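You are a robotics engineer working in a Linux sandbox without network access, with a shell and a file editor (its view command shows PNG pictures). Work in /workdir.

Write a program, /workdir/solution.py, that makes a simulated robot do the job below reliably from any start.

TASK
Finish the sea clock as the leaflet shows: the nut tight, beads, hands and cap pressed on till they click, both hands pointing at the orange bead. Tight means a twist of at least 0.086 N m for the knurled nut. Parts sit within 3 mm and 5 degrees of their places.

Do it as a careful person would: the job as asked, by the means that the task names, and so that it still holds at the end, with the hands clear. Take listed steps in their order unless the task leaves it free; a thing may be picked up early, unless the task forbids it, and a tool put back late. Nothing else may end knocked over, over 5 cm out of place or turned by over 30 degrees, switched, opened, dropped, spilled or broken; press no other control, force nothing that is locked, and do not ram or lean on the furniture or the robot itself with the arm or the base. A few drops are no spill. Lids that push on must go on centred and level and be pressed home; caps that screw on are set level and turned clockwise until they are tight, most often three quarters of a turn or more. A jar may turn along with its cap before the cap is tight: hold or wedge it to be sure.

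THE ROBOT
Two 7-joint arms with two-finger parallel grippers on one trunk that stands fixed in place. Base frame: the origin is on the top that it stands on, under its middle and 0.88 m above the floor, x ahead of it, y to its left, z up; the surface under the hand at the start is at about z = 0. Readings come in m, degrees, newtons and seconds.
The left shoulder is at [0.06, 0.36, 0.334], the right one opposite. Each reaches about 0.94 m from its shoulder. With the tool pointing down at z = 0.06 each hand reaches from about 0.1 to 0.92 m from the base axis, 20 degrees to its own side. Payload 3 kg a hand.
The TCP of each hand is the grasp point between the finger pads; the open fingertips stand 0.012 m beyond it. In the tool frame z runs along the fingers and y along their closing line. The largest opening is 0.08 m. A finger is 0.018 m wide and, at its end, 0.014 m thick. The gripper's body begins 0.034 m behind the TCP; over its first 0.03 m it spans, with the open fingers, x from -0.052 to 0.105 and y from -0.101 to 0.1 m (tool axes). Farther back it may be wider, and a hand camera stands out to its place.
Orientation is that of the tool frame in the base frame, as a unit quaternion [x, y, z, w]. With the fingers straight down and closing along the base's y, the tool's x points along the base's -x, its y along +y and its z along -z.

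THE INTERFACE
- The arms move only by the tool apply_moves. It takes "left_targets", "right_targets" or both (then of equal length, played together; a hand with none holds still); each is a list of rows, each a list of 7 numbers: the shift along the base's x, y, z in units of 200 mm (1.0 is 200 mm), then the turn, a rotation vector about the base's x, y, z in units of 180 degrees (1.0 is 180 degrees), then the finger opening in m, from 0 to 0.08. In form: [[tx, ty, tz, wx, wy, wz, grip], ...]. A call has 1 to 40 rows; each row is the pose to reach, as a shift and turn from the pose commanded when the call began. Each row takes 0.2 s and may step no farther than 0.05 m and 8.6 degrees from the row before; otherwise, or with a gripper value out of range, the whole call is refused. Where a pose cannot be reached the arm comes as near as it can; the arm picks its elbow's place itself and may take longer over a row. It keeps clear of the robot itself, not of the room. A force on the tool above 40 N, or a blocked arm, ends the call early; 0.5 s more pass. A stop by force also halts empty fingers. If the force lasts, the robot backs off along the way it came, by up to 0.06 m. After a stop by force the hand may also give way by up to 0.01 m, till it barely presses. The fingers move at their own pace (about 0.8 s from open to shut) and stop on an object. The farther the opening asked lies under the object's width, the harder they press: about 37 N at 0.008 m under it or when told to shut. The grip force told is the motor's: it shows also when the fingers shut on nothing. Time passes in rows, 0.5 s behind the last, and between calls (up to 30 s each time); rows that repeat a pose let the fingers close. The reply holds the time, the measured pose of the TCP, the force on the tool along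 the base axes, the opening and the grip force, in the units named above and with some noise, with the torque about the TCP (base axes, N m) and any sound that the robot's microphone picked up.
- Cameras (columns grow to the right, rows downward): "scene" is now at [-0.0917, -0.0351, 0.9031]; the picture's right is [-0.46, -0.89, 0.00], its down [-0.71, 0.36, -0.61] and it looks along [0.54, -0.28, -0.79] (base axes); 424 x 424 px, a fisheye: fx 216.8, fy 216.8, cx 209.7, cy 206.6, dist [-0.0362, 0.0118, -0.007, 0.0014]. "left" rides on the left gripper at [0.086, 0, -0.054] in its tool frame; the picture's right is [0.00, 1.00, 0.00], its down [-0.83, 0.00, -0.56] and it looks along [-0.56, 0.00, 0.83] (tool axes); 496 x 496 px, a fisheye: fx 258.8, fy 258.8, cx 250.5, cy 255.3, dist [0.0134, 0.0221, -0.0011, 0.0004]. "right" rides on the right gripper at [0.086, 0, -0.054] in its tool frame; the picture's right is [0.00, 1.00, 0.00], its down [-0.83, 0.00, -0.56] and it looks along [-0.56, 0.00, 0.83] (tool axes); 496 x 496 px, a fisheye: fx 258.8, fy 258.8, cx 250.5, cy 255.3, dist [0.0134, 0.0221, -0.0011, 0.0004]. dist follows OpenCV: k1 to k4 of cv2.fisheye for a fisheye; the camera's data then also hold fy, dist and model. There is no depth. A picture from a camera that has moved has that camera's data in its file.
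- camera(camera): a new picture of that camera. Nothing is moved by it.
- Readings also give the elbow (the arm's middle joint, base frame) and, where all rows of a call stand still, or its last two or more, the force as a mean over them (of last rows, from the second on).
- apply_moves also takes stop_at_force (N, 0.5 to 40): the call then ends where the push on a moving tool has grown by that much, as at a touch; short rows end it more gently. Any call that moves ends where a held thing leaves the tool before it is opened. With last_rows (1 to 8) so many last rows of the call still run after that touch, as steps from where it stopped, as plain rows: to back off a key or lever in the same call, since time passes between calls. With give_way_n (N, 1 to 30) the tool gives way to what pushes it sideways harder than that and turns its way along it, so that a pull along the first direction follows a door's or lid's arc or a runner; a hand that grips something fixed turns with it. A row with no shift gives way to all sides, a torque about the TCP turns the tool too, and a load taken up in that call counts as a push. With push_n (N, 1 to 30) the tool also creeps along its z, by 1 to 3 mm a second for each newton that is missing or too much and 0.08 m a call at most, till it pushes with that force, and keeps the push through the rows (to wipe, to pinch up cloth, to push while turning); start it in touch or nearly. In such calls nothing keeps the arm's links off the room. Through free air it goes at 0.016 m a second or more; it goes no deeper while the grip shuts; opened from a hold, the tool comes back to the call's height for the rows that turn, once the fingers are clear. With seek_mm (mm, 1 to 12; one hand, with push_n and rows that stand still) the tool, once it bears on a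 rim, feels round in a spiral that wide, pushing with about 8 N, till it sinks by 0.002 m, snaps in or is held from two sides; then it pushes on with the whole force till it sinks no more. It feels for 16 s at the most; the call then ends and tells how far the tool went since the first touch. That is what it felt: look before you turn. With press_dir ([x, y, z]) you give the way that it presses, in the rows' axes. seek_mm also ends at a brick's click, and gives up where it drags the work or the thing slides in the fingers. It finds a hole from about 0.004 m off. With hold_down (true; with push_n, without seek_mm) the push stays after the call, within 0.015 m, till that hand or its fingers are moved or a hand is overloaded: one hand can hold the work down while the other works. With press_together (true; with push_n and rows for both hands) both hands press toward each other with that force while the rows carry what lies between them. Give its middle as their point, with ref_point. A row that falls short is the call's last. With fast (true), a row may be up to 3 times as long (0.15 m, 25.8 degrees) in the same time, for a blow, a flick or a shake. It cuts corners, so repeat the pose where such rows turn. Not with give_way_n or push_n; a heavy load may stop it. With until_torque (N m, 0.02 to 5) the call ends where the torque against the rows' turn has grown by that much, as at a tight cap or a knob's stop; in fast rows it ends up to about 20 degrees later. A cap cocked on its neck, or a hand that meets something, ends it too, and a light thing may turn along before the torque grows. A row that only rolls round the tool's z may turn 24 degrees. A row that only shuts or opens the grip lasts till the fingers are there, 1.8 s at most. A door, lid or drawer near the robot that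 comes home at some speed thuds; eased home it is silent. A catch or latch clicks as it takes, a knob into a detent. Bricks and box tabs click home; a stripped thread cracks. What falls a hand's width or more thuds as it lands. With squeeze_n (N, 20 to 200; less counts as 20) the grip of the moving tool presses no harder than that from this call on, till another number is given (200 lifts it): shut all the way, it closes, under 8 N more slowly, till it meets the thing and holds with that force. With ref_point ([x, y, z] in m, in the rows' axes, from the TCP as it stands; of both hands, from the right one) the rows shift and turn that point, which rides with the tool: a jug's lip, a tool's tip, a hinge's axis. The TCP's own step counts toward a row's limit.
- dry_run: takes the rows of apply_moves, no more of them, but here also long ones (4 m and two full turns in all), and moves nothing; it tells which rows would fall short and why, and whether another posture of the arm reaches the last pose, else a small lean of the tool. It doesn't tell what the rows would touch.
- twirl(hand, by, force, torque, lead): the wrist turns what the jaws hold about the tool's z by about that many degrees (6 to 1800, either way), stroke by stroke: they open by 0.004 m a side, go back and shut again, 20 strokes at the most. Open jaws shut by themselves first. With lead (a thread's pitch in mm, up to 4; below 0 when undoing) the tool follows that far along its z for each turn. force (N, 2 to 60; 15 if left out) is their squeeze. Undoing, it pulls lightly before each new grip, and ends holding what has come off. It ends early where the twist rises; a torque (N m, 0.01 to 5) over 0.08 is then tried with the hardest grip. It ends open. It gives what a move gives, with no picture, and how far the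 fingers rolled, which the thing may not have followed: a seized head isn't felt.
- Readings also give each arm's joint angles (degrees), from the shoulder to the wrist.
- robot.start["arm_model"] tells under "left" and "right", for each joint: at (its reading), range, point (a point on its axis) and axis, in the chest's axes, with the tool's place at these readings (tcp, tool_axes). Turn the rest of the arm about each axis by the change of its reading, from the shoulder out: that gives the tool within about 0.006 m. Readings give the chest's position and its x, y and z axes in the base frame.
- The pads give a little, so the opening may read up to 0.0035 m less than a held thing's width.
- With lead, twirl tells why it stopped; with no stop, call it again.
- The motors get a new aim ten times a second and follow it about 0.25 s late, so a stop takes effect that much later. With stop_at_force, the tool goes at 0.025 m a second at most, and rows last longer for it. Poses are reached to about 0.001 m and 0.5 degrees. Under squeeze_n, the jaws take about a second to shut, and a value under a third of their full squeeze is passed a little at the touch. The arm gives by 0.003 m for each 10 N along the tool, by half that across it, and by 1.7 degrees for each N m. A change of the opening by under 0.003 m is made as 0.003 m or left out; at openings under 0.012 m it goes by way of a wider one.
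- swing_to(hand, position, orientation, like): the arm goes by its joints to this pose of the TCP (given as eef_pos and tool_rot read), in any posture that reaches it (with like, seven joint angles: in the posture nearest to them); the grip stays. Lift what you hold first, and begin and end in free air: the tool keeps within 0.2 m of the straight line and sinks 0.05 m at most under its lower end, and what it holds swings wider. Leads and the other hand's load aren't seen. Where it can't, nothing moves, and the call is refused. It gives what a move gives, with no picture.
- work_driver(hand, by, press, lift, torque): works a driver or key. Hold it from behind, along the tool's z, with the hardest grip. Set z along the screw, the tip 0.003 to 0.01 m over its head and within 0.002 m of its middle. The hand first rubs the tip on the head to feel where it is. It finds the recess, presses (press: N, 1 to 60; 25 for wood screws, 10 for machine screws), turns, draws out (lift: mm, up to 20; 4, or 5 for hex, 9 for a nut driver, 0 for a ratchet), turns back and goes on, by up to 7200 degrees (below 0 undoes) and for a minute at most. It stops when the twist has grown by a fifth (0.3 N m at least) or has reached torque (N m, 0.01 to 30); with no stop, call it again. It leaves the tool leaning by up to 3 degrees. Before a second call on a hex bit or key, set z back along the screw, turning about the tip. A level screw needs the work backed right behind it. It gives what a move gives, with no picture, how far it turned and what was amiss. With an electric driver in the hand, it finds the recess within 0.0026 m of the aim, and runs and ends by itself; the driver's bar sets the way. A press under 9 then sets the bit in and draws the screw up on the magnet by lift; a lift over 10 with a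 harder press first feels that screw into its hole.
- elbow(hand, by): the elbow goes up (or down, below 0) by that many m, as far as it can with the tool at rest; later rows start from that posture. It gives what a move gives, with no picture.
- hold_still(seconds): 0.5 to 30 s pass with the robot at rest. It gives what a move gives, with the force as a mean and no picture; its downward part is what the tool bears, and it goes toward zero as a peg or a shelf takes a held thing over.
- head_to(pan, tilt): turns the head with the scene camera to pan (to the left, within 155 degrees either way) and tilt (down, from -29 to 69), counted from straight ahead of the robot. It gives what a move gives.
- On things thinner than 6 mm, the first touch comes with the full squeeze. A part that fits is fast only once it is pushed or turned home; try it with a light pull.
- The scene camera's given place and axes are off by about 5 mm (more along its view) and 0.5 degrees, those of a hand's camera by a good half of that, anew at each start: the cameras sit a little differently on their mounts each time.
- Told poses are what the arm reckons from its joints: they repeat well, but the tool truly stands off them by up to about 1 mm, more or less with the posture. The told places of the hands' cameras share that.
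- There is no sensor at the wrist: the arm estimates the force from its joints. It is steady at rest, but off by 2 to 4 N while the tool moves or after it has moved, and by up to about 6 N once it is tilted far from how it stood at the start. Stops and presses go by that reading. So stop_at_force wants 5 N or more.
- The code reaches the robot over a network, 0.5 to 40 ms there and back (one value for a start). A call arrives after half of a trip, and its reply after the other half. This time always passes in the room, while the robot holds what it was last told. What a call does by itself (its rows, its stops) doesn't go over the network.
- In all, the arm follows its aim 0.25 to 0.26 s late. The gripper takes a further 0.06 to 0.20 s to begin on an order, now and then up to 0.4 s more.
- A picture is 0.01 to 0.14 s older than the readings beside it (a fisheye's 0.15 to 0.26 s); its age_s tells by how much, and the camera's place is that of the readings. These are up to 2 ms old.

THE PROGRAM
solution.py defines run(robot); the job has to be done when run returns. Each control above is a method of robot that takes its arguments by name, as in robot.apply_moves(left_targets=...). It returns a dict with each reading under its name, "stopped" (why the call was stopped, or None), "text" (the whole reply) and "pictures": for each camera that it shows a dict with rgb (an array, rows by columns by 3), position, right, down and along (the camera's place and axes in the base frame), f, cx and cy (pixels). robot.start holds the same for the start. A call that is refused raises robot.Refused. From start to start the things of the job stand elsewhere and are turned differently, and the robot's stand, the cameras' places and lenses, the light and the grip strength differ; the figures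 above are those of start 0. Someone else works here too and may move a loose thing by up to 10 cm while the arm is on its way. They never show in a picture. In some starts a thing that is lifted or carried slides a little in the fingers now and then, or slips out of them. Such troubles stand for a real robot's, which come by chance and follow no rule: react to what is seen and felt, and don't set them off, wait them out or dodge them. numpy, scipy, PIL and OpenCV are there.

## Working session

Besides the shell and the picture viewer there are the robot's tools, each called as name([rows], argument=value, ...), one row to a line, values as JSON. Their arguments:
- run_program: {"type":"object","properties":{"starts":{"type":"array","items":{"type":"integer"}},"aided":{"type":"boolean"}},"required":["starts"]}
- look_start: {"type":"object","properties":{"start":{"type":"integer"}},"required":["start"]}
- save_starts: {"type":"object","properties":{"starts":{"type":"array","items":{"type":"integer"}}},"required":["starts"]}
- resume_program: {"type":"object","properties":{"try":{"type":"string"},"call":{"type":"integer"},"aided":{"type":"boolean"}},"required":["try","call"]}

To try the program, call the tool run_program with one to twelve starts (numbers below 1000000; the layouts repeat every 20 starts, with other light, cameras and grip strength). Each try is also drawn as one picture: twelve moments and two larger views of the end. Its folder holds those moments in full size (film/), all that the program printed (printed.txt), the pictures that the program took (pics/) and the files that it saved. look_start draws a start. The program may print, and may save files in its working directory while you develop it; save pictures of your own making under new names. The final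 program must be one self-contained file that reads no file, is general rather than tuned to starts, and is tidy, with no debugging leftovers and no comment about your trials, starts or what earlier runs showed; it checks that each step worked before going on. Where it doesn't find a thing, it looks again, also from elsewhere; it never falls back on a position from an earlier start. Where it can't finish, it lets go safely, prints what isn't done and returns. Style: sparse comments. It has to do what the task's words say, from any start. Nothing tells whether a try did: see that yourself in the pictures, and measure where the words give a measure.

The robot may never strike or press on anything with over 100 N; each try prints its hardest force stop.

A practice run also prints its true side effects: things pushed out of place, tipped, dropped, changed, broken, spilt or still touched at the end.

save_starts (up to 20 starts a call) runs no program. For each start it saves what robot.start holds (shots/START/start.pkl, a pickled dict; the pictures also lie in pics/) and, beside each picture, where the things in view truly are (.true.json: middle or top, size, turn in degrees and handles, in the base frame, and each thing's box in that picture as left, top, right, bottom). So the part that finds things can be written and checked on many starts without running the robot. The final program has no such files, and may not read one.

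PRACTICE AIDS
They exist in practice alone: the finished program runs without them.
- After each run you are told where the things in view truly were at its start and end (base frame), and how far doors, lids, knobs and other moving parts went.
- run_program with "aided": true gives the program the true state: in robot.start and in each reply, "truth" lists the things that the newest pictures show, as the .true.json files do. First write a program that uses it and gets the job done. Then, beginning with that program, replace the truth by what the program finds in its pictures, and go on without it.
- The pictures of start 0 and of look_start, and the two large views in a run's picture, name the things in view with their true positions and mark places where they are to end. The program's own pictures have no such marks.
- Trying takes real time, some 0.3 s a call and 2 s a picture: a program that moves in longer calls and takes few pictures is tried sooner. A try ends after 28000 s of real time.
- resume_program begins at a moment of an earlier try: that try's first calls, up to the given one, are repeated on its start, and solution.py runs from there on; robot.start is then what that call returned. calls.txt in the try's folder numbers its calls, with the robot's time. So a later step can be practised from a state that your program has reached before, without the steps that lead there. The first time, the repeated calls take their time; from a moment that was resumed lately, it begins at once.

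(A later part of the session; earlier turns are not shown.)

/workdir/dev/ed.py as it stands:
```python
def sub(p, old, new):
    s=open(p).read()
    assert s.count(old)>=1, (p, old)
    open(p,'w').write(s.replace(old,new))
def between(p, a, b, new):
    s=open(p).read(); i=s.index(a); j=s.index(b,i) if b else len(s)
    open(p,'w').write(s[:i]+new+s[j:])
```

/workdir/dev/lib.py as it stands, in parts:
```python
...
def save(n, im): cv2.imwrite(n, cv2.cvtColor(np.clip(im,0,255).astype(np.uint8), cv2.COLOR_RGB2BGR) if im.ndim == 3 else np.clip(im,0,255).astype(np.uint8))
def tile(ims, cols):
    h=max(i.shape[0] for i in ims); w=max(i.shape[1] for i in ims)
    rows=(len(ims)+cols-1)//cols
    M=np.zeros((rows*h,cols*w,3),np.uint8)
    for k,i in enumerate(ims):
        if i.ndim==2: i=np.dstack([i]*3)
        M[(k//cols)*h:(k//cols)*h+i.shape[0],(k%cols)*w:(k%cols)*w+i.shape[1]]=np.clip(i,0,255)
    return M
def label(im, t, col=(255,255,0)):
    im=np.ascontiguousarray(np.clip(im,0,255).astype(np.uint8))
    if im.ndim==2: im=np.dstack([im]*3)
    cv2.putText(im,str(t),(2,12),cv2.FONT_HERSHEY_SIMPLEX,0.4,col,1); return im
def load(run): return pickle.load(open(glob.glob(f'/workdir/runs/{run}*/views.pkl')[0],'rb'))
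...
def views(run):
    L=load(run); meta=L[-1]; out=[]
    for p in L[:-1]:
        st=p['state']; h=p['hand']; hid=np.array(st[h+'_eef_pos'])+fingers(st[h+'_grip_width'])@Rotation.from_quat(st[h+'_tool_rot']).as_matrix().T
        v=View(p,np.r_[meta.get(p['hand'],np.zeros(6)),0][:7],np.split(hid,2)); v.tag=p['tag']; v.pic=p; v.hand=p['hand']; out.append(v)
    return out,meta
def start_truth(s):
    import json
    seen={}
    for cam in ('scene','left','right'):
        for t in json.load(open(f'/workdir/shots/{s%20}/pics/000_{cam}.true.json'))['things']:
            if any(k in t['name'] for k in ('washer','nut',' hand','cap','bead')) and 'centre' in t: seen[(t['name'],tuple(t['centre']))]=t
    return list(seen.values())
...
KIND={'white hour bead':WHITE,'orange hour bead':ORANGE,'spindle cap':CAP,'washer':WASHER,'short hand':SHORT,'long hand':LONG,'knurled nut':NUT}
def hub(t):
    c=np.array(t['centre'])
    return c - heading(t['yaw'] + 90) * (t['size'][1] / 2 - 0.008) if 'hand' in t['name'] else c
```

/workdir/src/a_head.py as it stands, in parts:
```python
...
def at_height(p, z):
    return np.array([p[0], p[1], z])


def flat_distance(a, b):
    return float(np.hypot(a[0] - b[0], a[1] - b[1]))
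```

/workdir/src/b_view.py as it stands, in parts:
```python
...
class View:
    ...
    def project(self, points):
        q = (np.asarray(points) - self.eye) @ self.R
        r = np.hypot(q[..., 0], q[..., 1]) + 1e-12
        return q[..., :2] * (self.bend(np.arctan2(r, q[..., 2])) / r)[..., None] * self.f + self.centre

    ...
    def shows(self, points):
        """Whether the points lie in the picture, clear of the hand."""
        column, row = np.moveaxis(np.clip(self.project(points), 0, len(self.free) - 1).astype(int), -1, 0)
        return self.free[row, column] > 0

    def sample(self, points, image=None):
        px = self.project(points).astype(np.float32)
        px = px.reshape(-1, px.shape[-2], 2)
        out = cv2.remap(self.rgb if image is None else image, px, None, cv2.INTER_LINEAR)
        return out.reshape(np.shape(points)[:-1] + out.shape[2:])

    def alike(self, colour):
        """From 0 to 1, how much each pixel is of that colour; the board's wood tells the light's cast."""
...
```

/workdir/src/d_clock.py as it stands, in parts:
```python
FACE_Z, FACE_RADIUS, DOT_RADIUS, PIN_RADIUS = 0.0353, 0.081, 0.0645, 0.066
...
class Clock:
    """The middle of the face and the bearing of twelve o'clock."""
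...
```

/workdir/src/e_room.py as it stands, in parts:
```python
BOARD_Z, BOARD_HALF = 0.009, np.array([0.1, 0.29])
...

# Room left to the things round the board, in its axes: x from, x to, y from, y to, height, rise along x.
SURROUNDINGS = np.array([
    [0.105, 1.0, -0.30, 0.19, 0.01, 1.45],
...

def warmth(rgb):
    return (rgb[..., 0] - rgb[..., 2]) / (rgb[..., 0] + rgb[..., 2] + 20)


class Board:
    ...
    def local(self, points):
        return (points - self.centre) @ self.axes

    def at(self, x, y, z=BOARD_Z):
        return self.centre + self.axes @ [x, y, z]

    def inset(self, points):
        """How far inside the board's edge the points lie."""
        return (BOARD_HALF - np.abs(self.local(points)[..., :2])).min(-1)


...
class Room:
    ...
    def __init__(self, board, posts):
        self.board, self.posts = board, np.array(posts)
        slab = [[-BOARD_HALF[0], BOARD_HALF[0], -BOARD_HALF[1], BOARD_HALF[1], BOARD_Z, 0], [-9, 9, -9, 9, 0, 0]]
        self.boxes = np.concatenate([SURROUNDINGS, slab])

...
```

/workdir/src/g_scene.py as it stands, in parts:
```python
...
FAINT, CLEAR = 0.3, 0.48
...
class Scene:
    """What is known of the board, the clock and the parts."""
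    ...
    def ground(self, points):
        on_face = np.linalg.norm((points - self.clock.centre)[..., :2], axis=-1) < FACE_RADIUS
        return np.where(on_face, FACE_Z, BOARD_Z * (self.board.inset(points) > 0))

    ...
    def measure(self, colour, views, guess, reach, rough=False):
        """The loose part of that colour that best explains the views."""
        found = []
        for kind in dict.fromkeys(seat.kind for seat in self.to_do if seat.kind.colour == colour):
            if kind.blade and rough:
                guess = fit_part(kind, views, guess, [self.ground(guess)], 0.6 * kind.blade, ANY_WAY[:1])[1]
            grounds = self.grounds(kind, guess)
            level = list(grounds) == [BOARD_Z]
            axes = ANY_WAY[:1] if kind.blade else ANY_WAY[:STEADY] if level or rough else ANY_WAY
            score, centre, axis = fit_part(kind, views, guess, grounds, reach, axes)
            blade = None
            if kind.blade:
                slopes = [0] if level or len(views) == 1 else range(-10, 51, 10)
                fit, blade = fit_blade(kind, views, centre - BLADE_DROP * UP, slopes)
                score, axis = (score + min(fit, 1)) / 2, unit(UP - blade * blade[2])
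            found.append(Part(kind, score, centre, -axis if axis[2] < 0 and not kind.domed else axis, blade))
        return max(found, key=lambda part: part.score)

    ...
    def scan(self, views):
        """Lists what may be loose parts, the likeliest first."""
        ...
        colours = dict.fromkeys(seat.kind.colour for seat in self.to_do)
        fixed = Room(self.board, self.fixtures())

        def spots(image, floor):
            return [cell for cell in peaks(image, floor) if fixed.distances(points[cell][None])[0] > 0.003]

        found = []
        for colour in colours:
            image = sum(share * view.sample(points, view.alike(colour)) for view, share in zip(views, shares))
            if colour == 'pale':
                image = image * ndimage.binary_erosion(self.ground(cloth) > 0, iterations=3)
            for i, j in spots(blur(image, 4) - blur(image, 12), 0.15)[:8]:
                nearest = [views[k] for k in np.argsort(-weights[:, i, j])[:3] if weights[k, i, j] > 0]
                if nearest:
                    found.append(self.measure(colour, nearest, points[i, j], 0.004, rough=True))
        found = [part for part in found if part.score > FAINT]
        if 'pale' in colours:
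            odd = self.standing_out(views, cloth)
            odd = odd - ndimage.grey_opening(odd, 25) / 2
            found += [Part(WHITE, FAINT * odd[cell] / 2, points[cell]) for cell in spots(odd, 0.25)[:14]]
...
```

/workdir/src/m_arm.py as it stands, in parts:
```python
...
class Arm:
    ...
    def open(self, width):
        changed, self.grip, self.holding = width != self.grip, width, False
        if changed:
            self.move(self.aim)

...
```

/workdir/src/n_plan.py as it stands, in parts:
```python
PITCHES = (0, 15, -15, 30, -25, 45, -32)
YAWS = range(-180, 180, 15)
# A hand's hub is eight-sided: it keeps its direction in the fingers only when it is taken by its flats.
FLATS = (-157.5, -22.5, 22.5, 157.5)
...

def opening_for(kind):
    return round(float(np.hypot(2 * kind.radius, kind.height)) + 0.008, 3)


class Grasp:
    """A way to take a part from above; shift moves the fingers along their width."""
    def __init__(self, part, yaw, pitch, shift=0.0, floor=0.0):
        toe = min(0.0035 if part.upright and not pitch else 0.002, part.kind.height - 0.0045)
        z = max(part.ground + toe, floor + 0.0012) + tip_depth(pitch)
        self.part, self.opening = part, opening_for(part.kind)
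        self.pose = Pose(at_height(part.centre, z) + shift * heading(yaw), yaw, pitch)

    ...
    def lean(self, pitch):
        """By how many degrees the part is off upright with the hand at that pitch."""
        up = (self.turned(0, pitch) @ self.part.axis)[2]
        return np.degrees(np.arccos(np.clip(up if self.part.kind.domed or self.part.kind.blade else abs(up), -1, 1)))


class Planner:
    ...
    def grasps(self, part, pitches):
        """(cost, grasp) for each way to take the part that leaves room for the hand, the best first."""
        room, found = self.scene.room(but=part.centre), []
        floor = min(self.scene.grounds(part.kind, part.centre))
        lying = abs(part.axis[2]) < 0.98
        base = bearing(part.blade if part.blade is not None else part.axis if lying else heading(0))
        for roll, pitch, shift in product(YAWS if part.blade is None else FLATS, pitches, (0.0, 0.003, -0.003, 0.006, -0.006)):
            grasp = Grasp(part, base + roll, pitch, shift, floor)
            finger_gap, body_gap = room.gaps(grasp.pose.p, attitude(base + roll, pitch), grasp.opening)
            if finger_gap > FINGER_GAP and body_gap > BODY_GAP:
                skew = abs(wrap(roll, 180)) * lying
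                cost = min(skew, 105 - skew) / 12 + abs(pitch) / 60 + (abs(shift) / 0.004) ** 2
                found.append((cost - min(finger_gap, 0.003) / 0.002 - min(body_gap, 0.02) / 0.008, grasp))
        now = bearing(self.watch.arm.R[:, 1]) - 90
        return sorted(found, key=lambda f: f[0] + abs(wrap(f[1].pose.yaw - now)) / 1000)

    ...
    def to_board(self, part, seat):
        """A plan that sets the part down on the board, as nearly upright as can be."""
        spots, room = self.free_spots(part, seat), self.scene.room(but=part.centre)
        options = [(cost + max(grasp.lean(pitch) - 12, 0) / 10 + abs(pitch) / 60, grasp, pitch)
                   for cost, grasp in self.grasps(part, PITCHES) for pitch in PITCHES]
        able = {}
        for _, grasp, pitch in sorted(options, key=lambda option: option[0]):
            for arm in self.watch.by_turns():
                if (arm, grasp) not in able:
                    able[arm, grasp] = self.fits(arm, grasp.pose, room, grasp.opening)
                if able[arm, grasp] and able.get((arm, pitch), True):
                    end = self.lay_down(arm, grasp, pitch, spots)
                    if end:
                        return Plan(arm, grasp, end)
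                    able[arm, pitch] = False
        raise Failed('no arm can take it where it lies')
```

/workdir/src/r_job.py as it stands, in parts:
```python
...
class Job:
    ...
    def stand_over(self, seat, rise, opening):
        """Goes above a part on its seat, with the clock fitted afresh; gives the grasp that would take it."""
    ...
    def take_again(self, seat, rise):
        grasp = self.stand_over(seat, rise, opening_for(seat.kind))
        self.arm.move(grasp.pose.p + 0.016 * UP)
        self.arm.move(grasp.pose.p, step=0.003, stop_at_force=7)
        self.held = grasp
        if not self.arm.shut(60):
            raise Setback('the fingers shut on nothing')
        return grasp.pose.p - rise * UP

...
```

```bash
cd /workdir && cat > /tmp/a.py <<'E'
import sys; sys.path.insert(0,'/workdir/dev')
from lib import *
V,meta=views('033_start13')
tgt=np.array([0.40,0.36,0.04])
c=[(np.linalg.norm(v.eye-tgt),k) for k,v in enumerate(V) if v.shows(tgt)]
c.sort(); print([(k,np.round(V[k].eye,2)) for _,k in c[:14]])
def line(im,v,P,col):
    px=v.project(np.array(P)); cv2.polylines(im,[np.int32(px*2*16)],False,col,1,cv2.LINE_AA,4)
def circ(c,r,z): return [[c[0]+r*np.cos(a),c[1]+r*np.sin(a),z] for a in np.linspace(0,2*np.pi,60)]
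def rect(x0,x1,y0,y1,z):
    C=np.array([[x0,y0,z],[x1,y0,z],[x1,y1,z],[x0,y1,z],[x0,y0,z]]); return np.concatenate([np.linspace(C[i],C[i+1],20) for i in range(4)])
ims=[]
pick=[c[0][1],c[3][1],c[6][1],c[9][1]]
for k in pick:
    v=V[k]; im=np.ascontiguousarray(cv2.resize(np.clip(v.rgb*1.2,0,255).astype(np.uint8),None,fx=2,fy=2))
    line(im,v,circ((.453,.23),.057,0.0),(255,0,0)); line(im,v,circ((.453,.23),.045,0.07),(255,0,255)); line(im,v,circ((.453,.23),.025,0.095),(0,255,0))
    line(im,v,rect(.273,.493,.375,.525,0),(255,0,0)); line(im,v,rect(.273,.493,.375,.525,0.024),(0,255,0))
    line(im,v,circ((.399,.398),.012,0.045),(255,255,0))
    ims.append(label(im[:760],k))
save('/tmp/a.png',cv2.resize(tile(ims,2),None,fx=.8,fy=.8,interpolation=cv2.INTER_AREA))
E
python /tmp/a.py; python - <<'E'
import json
for t in json.load(open('/workdir/shots/13/pics/000_left.true.json'))['things']:
    if any(k in t['name'] for k in ('stirrer','shaker','pad')): print(t)
E
```

```text
[(31, array([0.42, 0.29, 0.17])), (8, array([0.25, 0.25, 0.19])), (10, array([0.25, 0.14, 0.19])), (11, array([0.22, 0.09, 0.21])), (0, array([ 0.25, -0.  ,  0.38]))]
{'name': 'resin stirrer head', 'centre': [0.396, 0.45, 0.299], 'handles': [[0.353, 0.45, 0.357]], 'moves': 'slides', 'axis': [0.0, 0.0, -1.0], 'now': 0.0, 'shut_open': [0.0, 0.11], 'box': [493, 238, 559, 410]}
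{'name': 'resin stirrer plug', 'centre': [0.673, 0.35, 0.24], 'size': [0.036, 0.04, 0.043], 'yaw': -90.0, 'tilt': 90, 'foot_top_z': [0.22, 0.26], 'box': [284, 393, 329, 437]}
{'name': 'paint shaker rubber cup', 'centre': [0.453, 0.23, 0.082], 'moves': 'slides', 'axis': [0.0, 0.0, -1.0], 'now': -0.0, 'shut_open': [0.0, 0.004], 'box': [152, 141, 209, 198]}
{'name': 'resin stirrer paddle', 'centre': [0.348, 0.45, 0.184], 'moves': 'turns', 'axis': [0.0, 0.0, 1.0], 'pivot': [0.348, 0.45, 0.2], 'now': 0.0, 'shut_open': [0.0, 360.0], 'box': [422, 25, 539, 112]}
{'name': 'paint shaker plug', 'centre': [0.673, 0.15, 0.24], 'size': [0.036, 0.04, 0.043], 'yaw': -90.0, 'tilt': 90, 'foot_top_z': [0.22, 0.26], 'box': [101, 383, 142, 429]}
{'name': 'paint shaker', 'centre': [0.453, 0.23, 0.035], 'size': [0.114, 0.114, 0.07], 'yaw': -90.0, 'tilt': 0, 'foot_top_z': [0.0, 0.07], 'box': [141, 105, 244, 205]}Traceback (most recent call last):
  File "/tmp/a.py", line 13, in <module>
    pick=[c[0][1],c[3][1],c[6][1],c[9][1]]
                          ~^^^
IndexError: list index out of range
```

View /tmp/a.png

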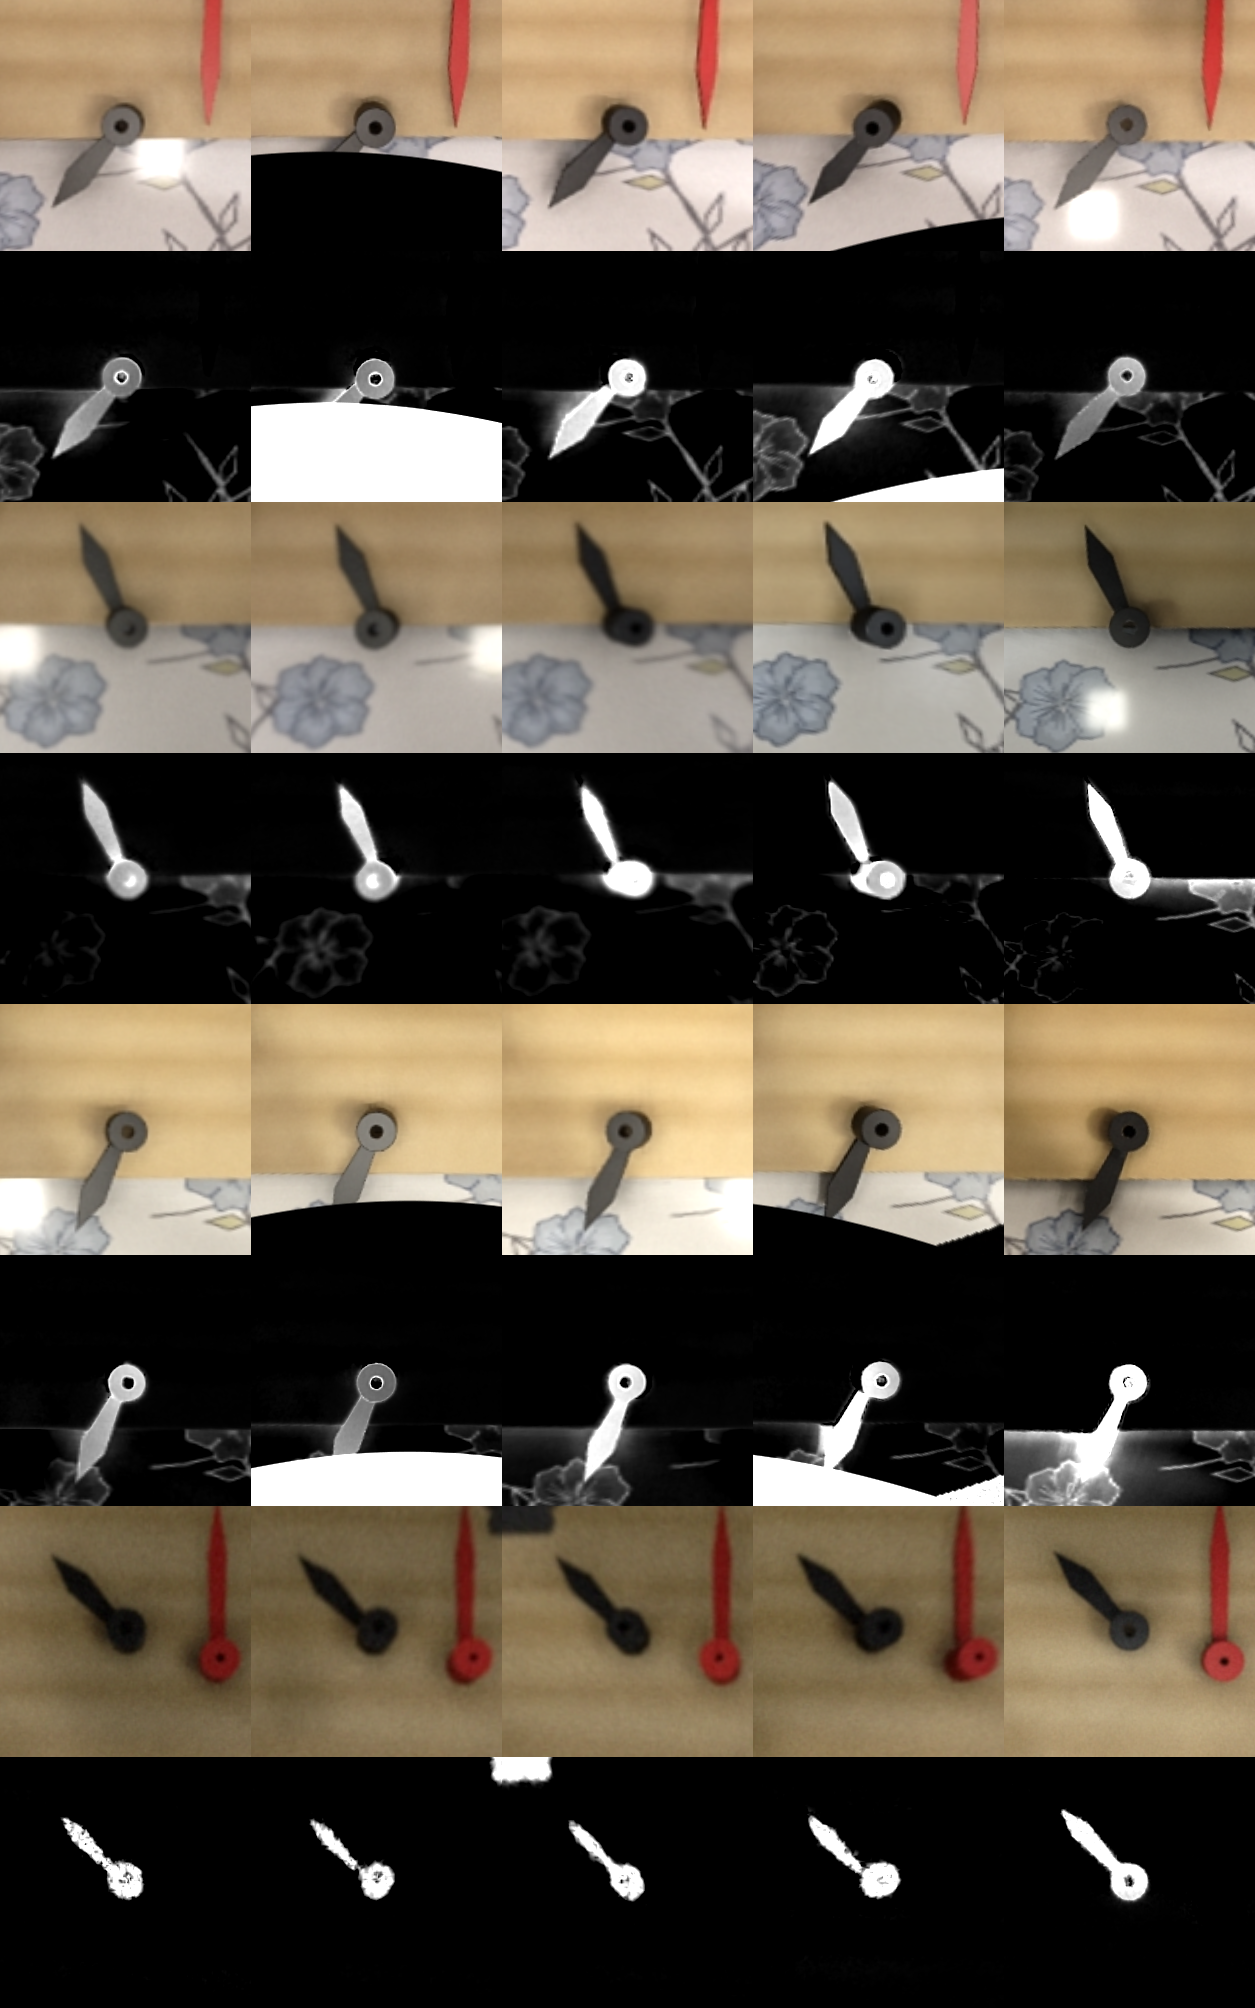

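```bash
cd /workdir && sed -i 's/^pick=.*/pick=[31,8,10,0]/' /tmp/a.py && python /tmp/a.py
```

```text
[(31, array([0.42, 0.29, 0.17])), (8, array([0.25, 0.25, 0.19])), (10, array([0.25, 0.14, 0.19])), (11, array([0.22, 0.09, 0.21])), (0, array([ 0.25, -0.  ,  0.38]))]
```

View /tmp/a.png

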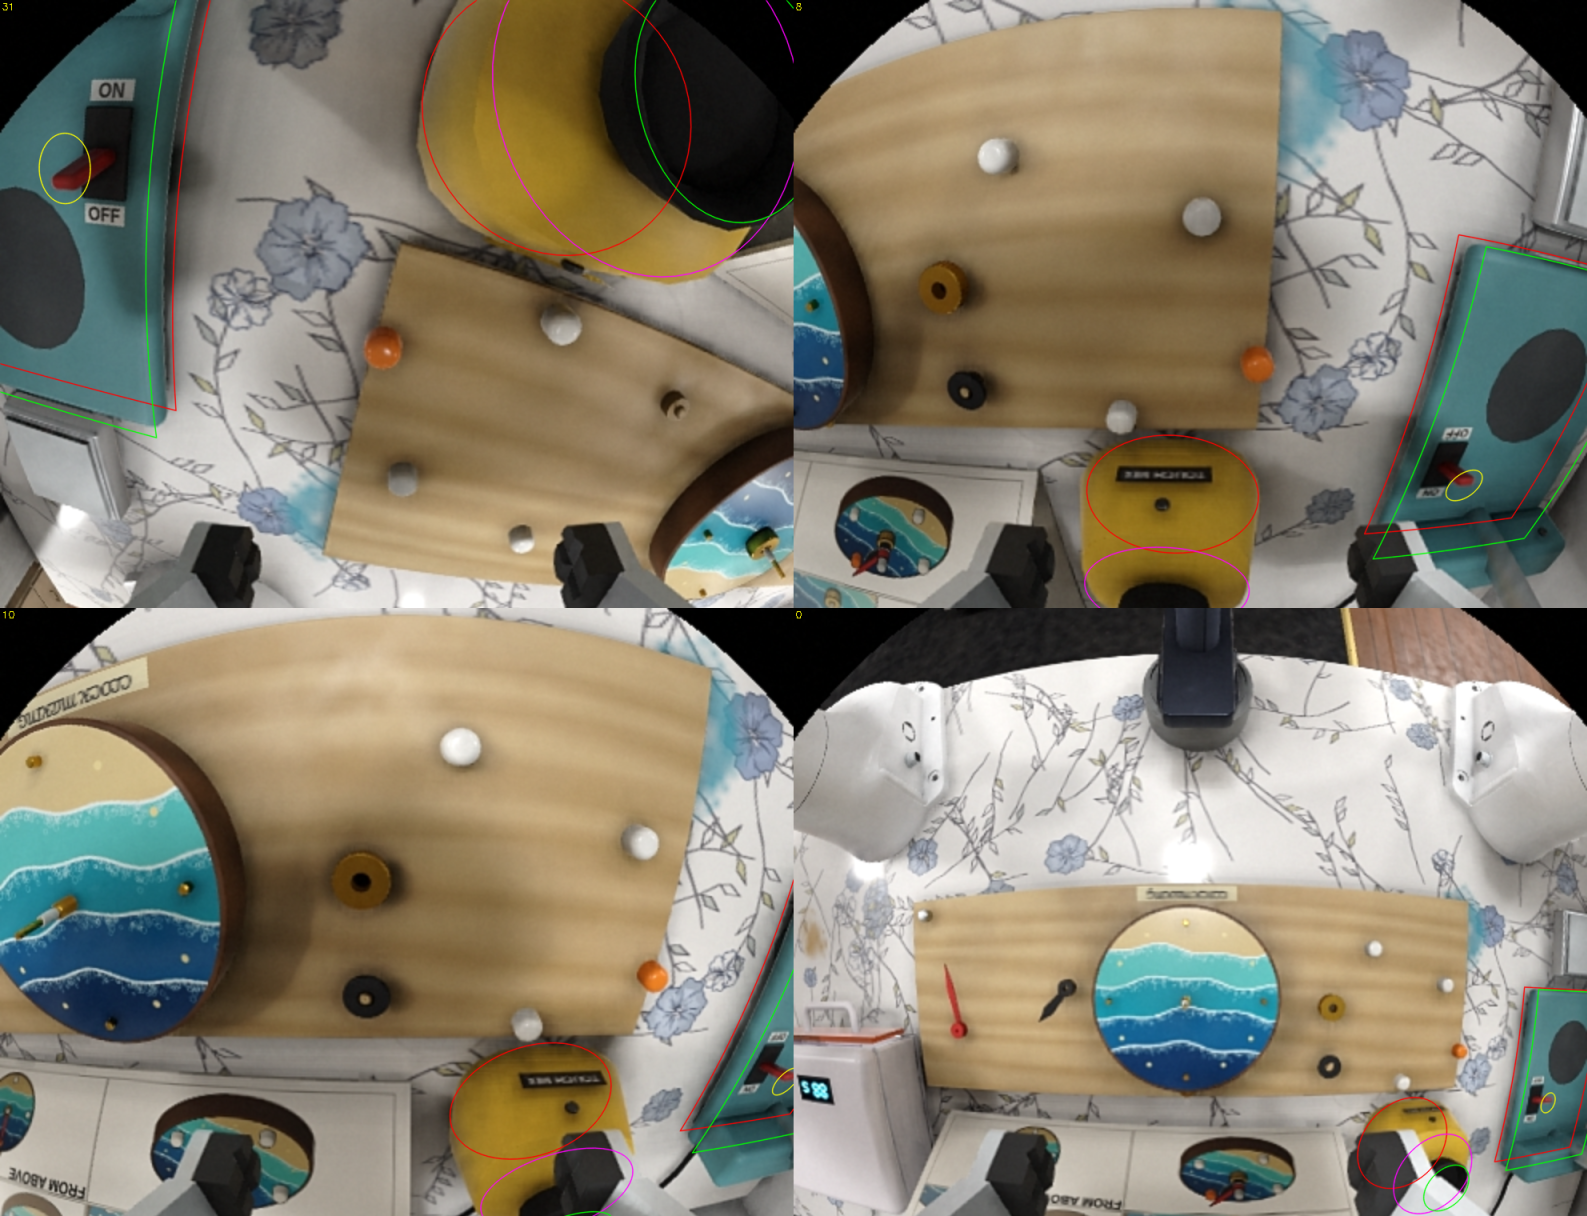

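```bash
cd /workdir && python - <<'E'
import sys; sys.path.insert(0,'dev')
from ed import *
between('src/e_room.py','# Room left to the things','\n\ndef warmth','''# Room left to the things round the board, in its axes.
# Boxes: x from, x to, y from, y to, height, rise along x. Posts: x, y, radius, height.
BENCH_BOXES = np.array([
    [0.105, 1.0, -0.30, 0.19, 0.01, 1.45],
    [-0.13, 1.0, 0.37, 1.0, 0.028, 0.0],
    [0.02, 1.0, 0.41, 1.0, 0.4, 0.0],
    [0.035, 1.0, -1.0, -0.295, 0.105, 0.0],
    [-0.005, 1.0, -1.0, -0.35, 0.05, 0.0],
    [0.21, 1.0, -1.0, 1.0, 1.0, 0.0],
])
BENCH_POSTS = ((0.168, 0.24, 0.06, 0.03), (0.168, 0.24, 0.056, 0.072), (0.168, 0.24, 0.035, 0.1), (0.114, 0.405, 0.025, 0.055))
''')
sub('src/e_room.py','SURROUNDINGS','BENCH_BOXES')
sub('src/e_room.py',"        self.board, self.posts = board, np.array(posts)\n","        self.board = board\n        self.posts = np.array(posts + [[*board.at(x, y)[:2], radius, top] for x, y, radius, top in BENCH_POSTS])\n")
E
(python dev/plantest.py 0 1 2 3 4 5 6 7 8 9 > /tmp/p1.txt 2>&1 & python dev/plantest.py 10 11 12 13 14 15 16 17 18 19 > /tmp/p2.txt 2>&1; wait); cat /tmp/p1.txt /tmp/p2.txt
```

```text
0 [284. -10.] 0 wa:r0 nu:r0 or:FAIL(no arm can tak [67, 299, 6]) wh:r0 wh:r0 wh:r0 sh:l0 lo:l0 ca:l0 5s
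1 [284. -10.] 0 wa:r0 nu:r0 or:r0 wh:r-25/-15>r0 wh:r0 wh:r0 sh:l0 lo:l0 ca:l0 5s
2 [284. -10.] 0 wa:r0 nu:r0 or:FAIL(no arm can tak [83, 300, 6]) wh:r0 wh:r0 wh:r0 sh:l0 lo:l0 ca:l0 5s
3 [284.  40.] 0 wa:r0 nu:r0 or:r30/30>r0 wh:r-25/-15>r0 wh:r-25/-15>r0 wh:r0 sh:r15/15>r0 lo:l-15/-15>r0 ca:l0 11s
4 [284. -10.] 0 wa:r0 nu:r0 or:FAIL(no arm can tak [24, 299, 6]) wh:r0 wh:r0 wh:r0 sh:l0 lo:l0 ca:l-25/-15>l0 7s
5 [279.  -4.] 0 wa:r0 nu:r0 or:r-25/-15>r0 wh:r0 wh:r0 wh:r0 sh:l0 lo:l0 ca:l0 5s
6 [284. -10.] 0 wa:r0 nu:r0 or:r30/30>r0 wh:r30/30>l0 wh:r0 wh:r0 sh:r0 lo:l0 ca:l-25/-15>l0 10s
7 [244.  -4.] -2 wa:r0 nu:r0 or:r0 wh:r0 wh:r0 wh:r0 sh:l0 lo:l0 ca:l0 3s
8 [284. -10.] 0 wa:r0 nu:r0 or:r30/30>r0 wh:r0 wh:r0 wh:r0 sh:l0 lo:l0 ca:l0 5s
9 [284. -60.] 0 wa:r0 nu:r0 or:r0 wh:r0 wh:r0 wh:r0 sh:l0 lo:l0 ca:l0 4s
10 [284. 290.] 0 wa:r15/15>r0 nu:l30/30>r0 or:l-25/-15>r-15 wh:l0/0>r0 wh:l-25/-15>r0 wh:l15/15>r0 sh:r0 lo:r0 ca:r0 22s
11 [284. -10.] 0 wa:r0 nu:r0 or:FAIL(no arm can tak [77, 303, 6]) wh:r0 wh:r0 wh:r0 sh:l0 lo:l0 ca:l0 5s
12 [284.  40.] 0 wa:r0 nu:r0 or:r0 wh:r0 wh:r0 wh:r0 sh:r0 lo:l0/0>l0 ca:l0 4s
13 [284. -10.] 0 wa:r0 nu:r0 or:r0 wh:r30/30>l0 wh:r0 wh:r0 sh:r0 lo:l-32/-25>l0 ca:l0 7s
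14 [276. -10.] 0 wa:r0 nu:r0 or:r30/30>r0 wh:r0 wh:r0 wh:r0 sh:l0 lo:l0 ca:l0 5s
15 [284. -10.] 0 wa:r0 nu:r0 or:r30/30>r0 wh:r0 wh:r0 wh:r0 sh:l0 lo:l45/45>l0 ca:l0 6s
16 [284. -10.] 0 wa:r0 nu:r0 or:r30/30>r0 wh:r0 wh:r0 wh:r0 sh:l0 lo:l0 ca:l0 5s
17 [277.  53.] 1 wa:r0 nu:r0 or:r30/30>r0 wh:r0 wh:r0 wh:r0 sh:r0 lo:r0 ca:l0 5s
18 [284. -10.] 0 wa:r0 nu:r0 or:FAIL(no arm can tak [48, 300, 6]) wh:r0 wh:r0 wh:r0 sh:l0 lo:l0 (no cap) 4s
19 [255.   2.] 0 wa:r0 nu:r0 or:r-25/-15>r0 wh:r-25/-15>r0 wh:r0 wh:r0 sh:l0 lo:l0 ca:l0 7s
```

```bash
cd /workdir && python - <<'E'
import sys; sys.path.insert(0,'dev')
from ed import *
sub('src/e_room.py',"BENCH_POSTS = ((0.168, 0.24, 0.06, 0.03), (0.168, 0.24, 0.056, 0.072), (0.168, 0.24, 0.035, 0.1), (0.114, 0.405, 0.025, 0.055))",
"""BENCH_POSTS = (
    (0.168, 0.24, 0.06, 0.025), (0.168, 0.24, 0.055, 0.05), (0.168, 0.24, 0.051, 0.071), (0.168, 0.24, 0.035, 0.1),
    (0.114, 0.405, 0.025, 0.055),
)""")
sub('src/n_plan.py',"""def opening_for(kind):
    return round(float(np.hypot(2 * kind.radius, kind.height)) + 0.008, 3)


""","")
sub('src/n_plan.py',"        self.part, self.opening = part, opening_for(part.kind)\n","""        sure = part.upright and part.score > CLEAR
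        self.part, self.opening = part, round(float(np.hypot(2 * part.kind.radius, 0 if sure else part.kind.height)) + 0.008, 3)
""")
sub('src/n_plan.py',"product(YAWS if part.blade is None else FLATS, pitches,","product(ROLLS if part.blade is None else FLATS, pitches,")
sub('src/n_plan.py',"YAWS = range(-180, 180, 15)\n","YAWS, ROLLS = range(-180, 180, 15), range(-180, 180, 5)\n")
sub('src/n_plan.py',"cost + max(grasp.lean(pitch) - 12, 0) / 10 + abs(pitch) / 60","cost + grasp.lean(pitch) / 20 + abs(pitch) / 60")
sub('src/r_job.py',"self.stand_over(seat, rise, opening_for(seat.kind))","self.stand_over(seat, rise, 2 * seat.kind.radius + 0.01)")
E
(python dev/plantest.py 0 1 2 3 4 5 6 7 8 9 > /tmp/p1.txt 2>&1 & python dev/plantest.py 10 11 12 13 14 15 16 17 18 19 > /tmp/p2.txt 2>&1; wait); cat /tmp/p1.txt /tmp/p2.txt
```

```text
0 [284. -10.] 0 wa:r0 nu:r0 or:r0 wh:r0 wh:r0 wh:r0 sh:l0 lo:l0 ca:l0 5s
1 [284. -10.] 0 wa:r0 nu:r0 or:r0 wh:r-25/-25>r0 wh:r0 wh:r0 sh:l0 lo:l0 ca:l0 9s
2 [284. -10.] 0 wa:r0 nu:r0 or:r0 wh:r0 wh:r0 wh:r0 sh:l0 lo:l0 ca:l0 5s
3 [284.  40.] 0 wa:r0 nu:r0 or:r0 wh:r-25/-25>r0 wh:r-25/-25>r0 wh:r0 sh:r15/15>r0 lo:l-15/-15>r0 ca:l0 15s
4 [284. -10.] 0 wa:r0 nu:r0 or:r0 wh:r0 wh:r0 wh:r0 sh:l0 lo:l0 ca:l-25/-25>l0 8s
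5 [279.  -4.] 0 wa:r0 nu:r0 or:r0 wh:r0 wh:r0 wh:r0 sh:l0 lo:l0 ca:l0 5s
6 [284. -10.] 0 wa:r0 nu:r0 or:r0 wh:r0 wh:r0 wh:r0 sh:r0 lo:l0 ca:l-25/-25>l0 8s
7 [244.  -4.] -2 wa:r0 nu:r0 or:r0 wh:r0 wh:r0 wh:r0 sh:l0 lo:l0 ca:l0 5s
8 [284. -10.] 0 wa:r0 nu:r0 or:r0 wh:r0 wh:r0 wh:r0 sh:l0 lo:l0 ca:l0 5s
9 [284. -60.] 0 wa:r0 nu:r0 or:r0 wh:r0 wh:r0 wh:r0 sh:l0 lo:l0 ca:l0 5s
10 [284. 290.] 0 wa:r15/15>r0 nu:l30/30>r0 or:l-25/-25>r-15 wh:l0/0>r0 wh:l-25/-25>r0 wh:l15/15>r0 sh:r0 lo:r0 ca:r0 48s
11 [284. -10.] 0 wa:r0 nu:r0 or:r0 wh:r0 wh:r0 wh:r0 sh:l0 lo:l0 ca:l0 5s
12 [284.  40.] 0 wa:r0 nu:r0 or:r0 wh:r0 wh:r0 wh:r0 sh:r0 lo:l0/0>l0 ca:l0 6s
13 [284. -10.] 0 wa:r0 nu:r0 or:r0 wh:r30/30>l0 wh:r0 wh:r0 sh:r0 lo:r30/30>r0 ca:l0 13s
14 [276. -10.] 0 wa:r0 nu:r0 or:r-25/-25>r0 wh:r0 wh:r0 wh:r0 sh:l0 lo:l0 ca:l0 9s
15 [284. -10.] 0 wa:r0 nu:r0 or:r0 wh:r0 wh:r0 wh:r0 sh:l0 lo:l45/45>l0 ca:l0 6s
16 [284. -10.] 0 wa:r0 nu:r0 or:r30/30>r0 wh:r0 wh:r0 wh:r0 sh:l0 lo:l0 ca:l0 8s
17 [277.  53.] 1 wa:r0 nu:r0 or:r0 wh:r0 wh:r0 wh:r0 sh:r0 lo:r0 ca:l0 7s
18 [284. -10.] 0 wa:r0 nu:r0 or:r0 wh:r0 wh:r0 wh:r0 sh:l0 lo:l0 (no cap) 4s
19 [255.   2.] 0 wa:r0 nu:r0 or:r0 wh:r0 wh:r0 wh:r0 sh:l0 lo:l0 ca:l0 5s
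```

```bash
cd /workdir && python - <<'E'
import sys; sys.path.insert(0,'dev')
from ed import *
sub('src/g_scene.py',"""            image = sum(share * view.sample(points, view.alike(colour)) for view, share in zip(views, shares))
            if colour == 'pale':
                image = image * ndimage.binary_erosion(self.ground(cloth) > 0, iterations=3)
""","""            image = sum(share * view.sample(points, view.alike(colour)) * (colour != 'pale' or against_board(view))
                        for view, share in zip(views, shares))
""")
sub('src/g_scene.py',"""        found = []
        for colour in colours:
""","""        def against_board(view):
            return self.board.inset(view.eye + (points - view.eye) * (view.eye[2] - BOARD_Z) / (view.eye - points)[..., 2:]) > 0.001

        found = []
        for colour in colours:
""")
E
cat > dev/scantest.py <<'E'
import sys; sys.path.insert(0,'/workdir/dev')
from lib import *
def survey_views(run):
    V,meta=views(run)
    S=[]
    for v in V:
        z=v.pic['state'][v.hand+'_eef_pos'][2]
        if abs(z-0.135)<0.002: S.append(v)
        elif len(S)>=11: break
    return S[:11],meta
if __name__=='__main__':
  for run in sys.argv[1:]:
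    S,meta=survey_views(run); s=int(run.split('start')[1])
    if not S: print(run,'no survey'); continue
    c=meta['clock_right']; sc=Scene(Board(*meta['board']),Clock(at_height(c[0],FACE_Z),c[1])); t0=time.time(); sc.scan(S)
    T=start_truth(s); out=[]
    for n,p in enumerate(sc.parts):
        d=[(flat_distance(p.centre,hub(t)),t['name']) for t in T]; d,name=min(d)
        out.append('%s%.2f%s'%(p.kind.name[:2],p.score,'' if d<0.008 and KIND[name] is p.kind else '(%s)'%name[:2] if d<0.008 else 'X%s'%(np.round(sc.board.local(p.centre)[:2]*1000).astype(int).tolist() if p.score>FAINT else '')))
    miss=[(t['name'],np.round(sc.board.local(hub(t))*1000).astype(int).tolist()) for t in T if min(flat_distance(p.centre,hub(t)) for p in sc.parts)>0.008]
    print(run,len(S),'%.0fs'%(time.time()-t0),' '.join(out),'MISSED' if miss else '',miss or '')
E
python dev/scantest.py 033_start5 033_start9 033_start13 027_start10 027_start15 027_start18 027_start4 027_start6 027_start8 026_start16 032_start7
```

```text
033_start5 11 7s lo0.92 sh0.85 wh0.97 wh0.91 wh0.86 or0.80 wa0.75 sh0.36X[123, -244] sh0.31X[105, 243] nu0.46 ca0.34 wh0.21X wh0.17X wh0.15X wh0.10X wh0.09X wh0.08X wh0.08X wh0.08X wh0.08X wh0.07X wh0.07X wh0.07X wh0.07X  
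033_start9 11 8s lo0.92 sh0.86 wh0.97 wh0.86 or0.85 nu0.85 ca0.75 ca0.73(wh) wa0.57 wh0.22X wh0.21X wh0.18X wh0.14X wh0.12X wh0.08X wh0.08X wh0.07X wh0.07X wh0.05X wh0.05X wh0.05X wh0.05X wh0.05X  
033_start13 11 7s lo0.94 sh0.82 or0.94 wh0.92 wh0.90 wh0.85 nu0.83 wa0.69 ca0.62 wh0.24X wh0.20X wh0.18X wh0.16X wh0.07X wh0.06X wh0.06X wh0.05X wh0.05X wh0.05X wh0.05X wh0.05X wh0.04X wh0.04X  
027_start10 11 8s lo0.93 wh1.03 wh1.02 sh0.72 or0.87 ca0.83 wa0.80 nu0.69 sh0.44(wh) sh0.38X[142, 293] wa0.41X[-90, 67] wh0.23X wh0.17X wh0.15 wh0.14X wh0.14X wh0.13X wh0.12X wh0.11X wh0.10X wh0.09X  
027_start15 11 7s lo0.95 sh0.72 wh0.91 ca0.81(wh) or0.79 ca0.70 nu0.62 wa0.60 wh0.24X wh0.23X wh0.18X wh0.15 wh0.13X wh0.11X wh0.09X wh0.09X wh0.08X wh0.07X wh0.07X wh0.06X wh0.06X  
027_start18 11 8s lo0.92 sh0.80 wh0.99 wh0.95 wh0.90 or0.86 nu0.85 wa0.79 sh0.49X[78, -298] sh0.38X[112, 270] wh0.27X wh0.20X wh0.20X wh0.16X wh0.13X wh0.09X wh0.08X wh0.07X wh0.06X wh0.06X wh0.05X wh0.05X  
027_start4 11 8s lo0.93 wh0.98 sh0.66 or0.84 wh0.81 wa0.72 nu0.70 wh0.68 sh0.38X[143, 275] wh0.21X wh0.18X wh0.17X wh0.14X wh0.13(sp) wh0.12X wh0.12X wh0.10X wh0.08X wh0.08X wh0.08X  
027_start6 11 7s lo0.91 wh0.90 wh0.88 sh0.66 or0.82 nu0.80 wa0.66 wh0.64 sh0.42X[144, 274] wh0.21X wh0.17(sp) wh0.15X wh0.09X wh0.08X wh0.08X wh0.08X wh0.08X wh0.07X wh0.07X wh0.06X wh0.06X wh0.06X  
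027_start8 11 8s lo0.93 wh0.96 sh0.67 or0.83 wh0.78 nu0.69 wa0.66 ca0.66 sh0.37X[143, 275] wa0.33X[-82, 7] wh0.24X wh0.21X wh0.19X wh0.15X wh0.15X wh0.12X wh0.11X wh0.10X wh0.10X wh0.09X wh0.08X wh0.08X wh0.08X MISSED [('white hour bead', [-36, 325, 7])]
026_start16 11 7s lo0.92 sh0.78 nu0.82 wh0.77 or0.75 wh0.74 wa0.67 ca0.63 sh0.39X[143, 272] wh0.21X wh0.16X wh0.16X wh0.15 wh0.12X wh0.11X wh0.11X wh0.08X wh0.06X wh0.05X wh0.05X wh0.05X wh0.05X wh0.05X  
032_start7 11 7s lo0.92 sh0.76 wh0.87 nu0.83 wh0.78 or0.76 ca0.72 wh0.72 wa0.59 wh0.10X wh0.10X wh0.10X wh0.08X wh0.08X wh0.08X wh0.07X wh0.07X wh0.07X wh0.06X wh0.06X wh0.06X wh0.05X  
```

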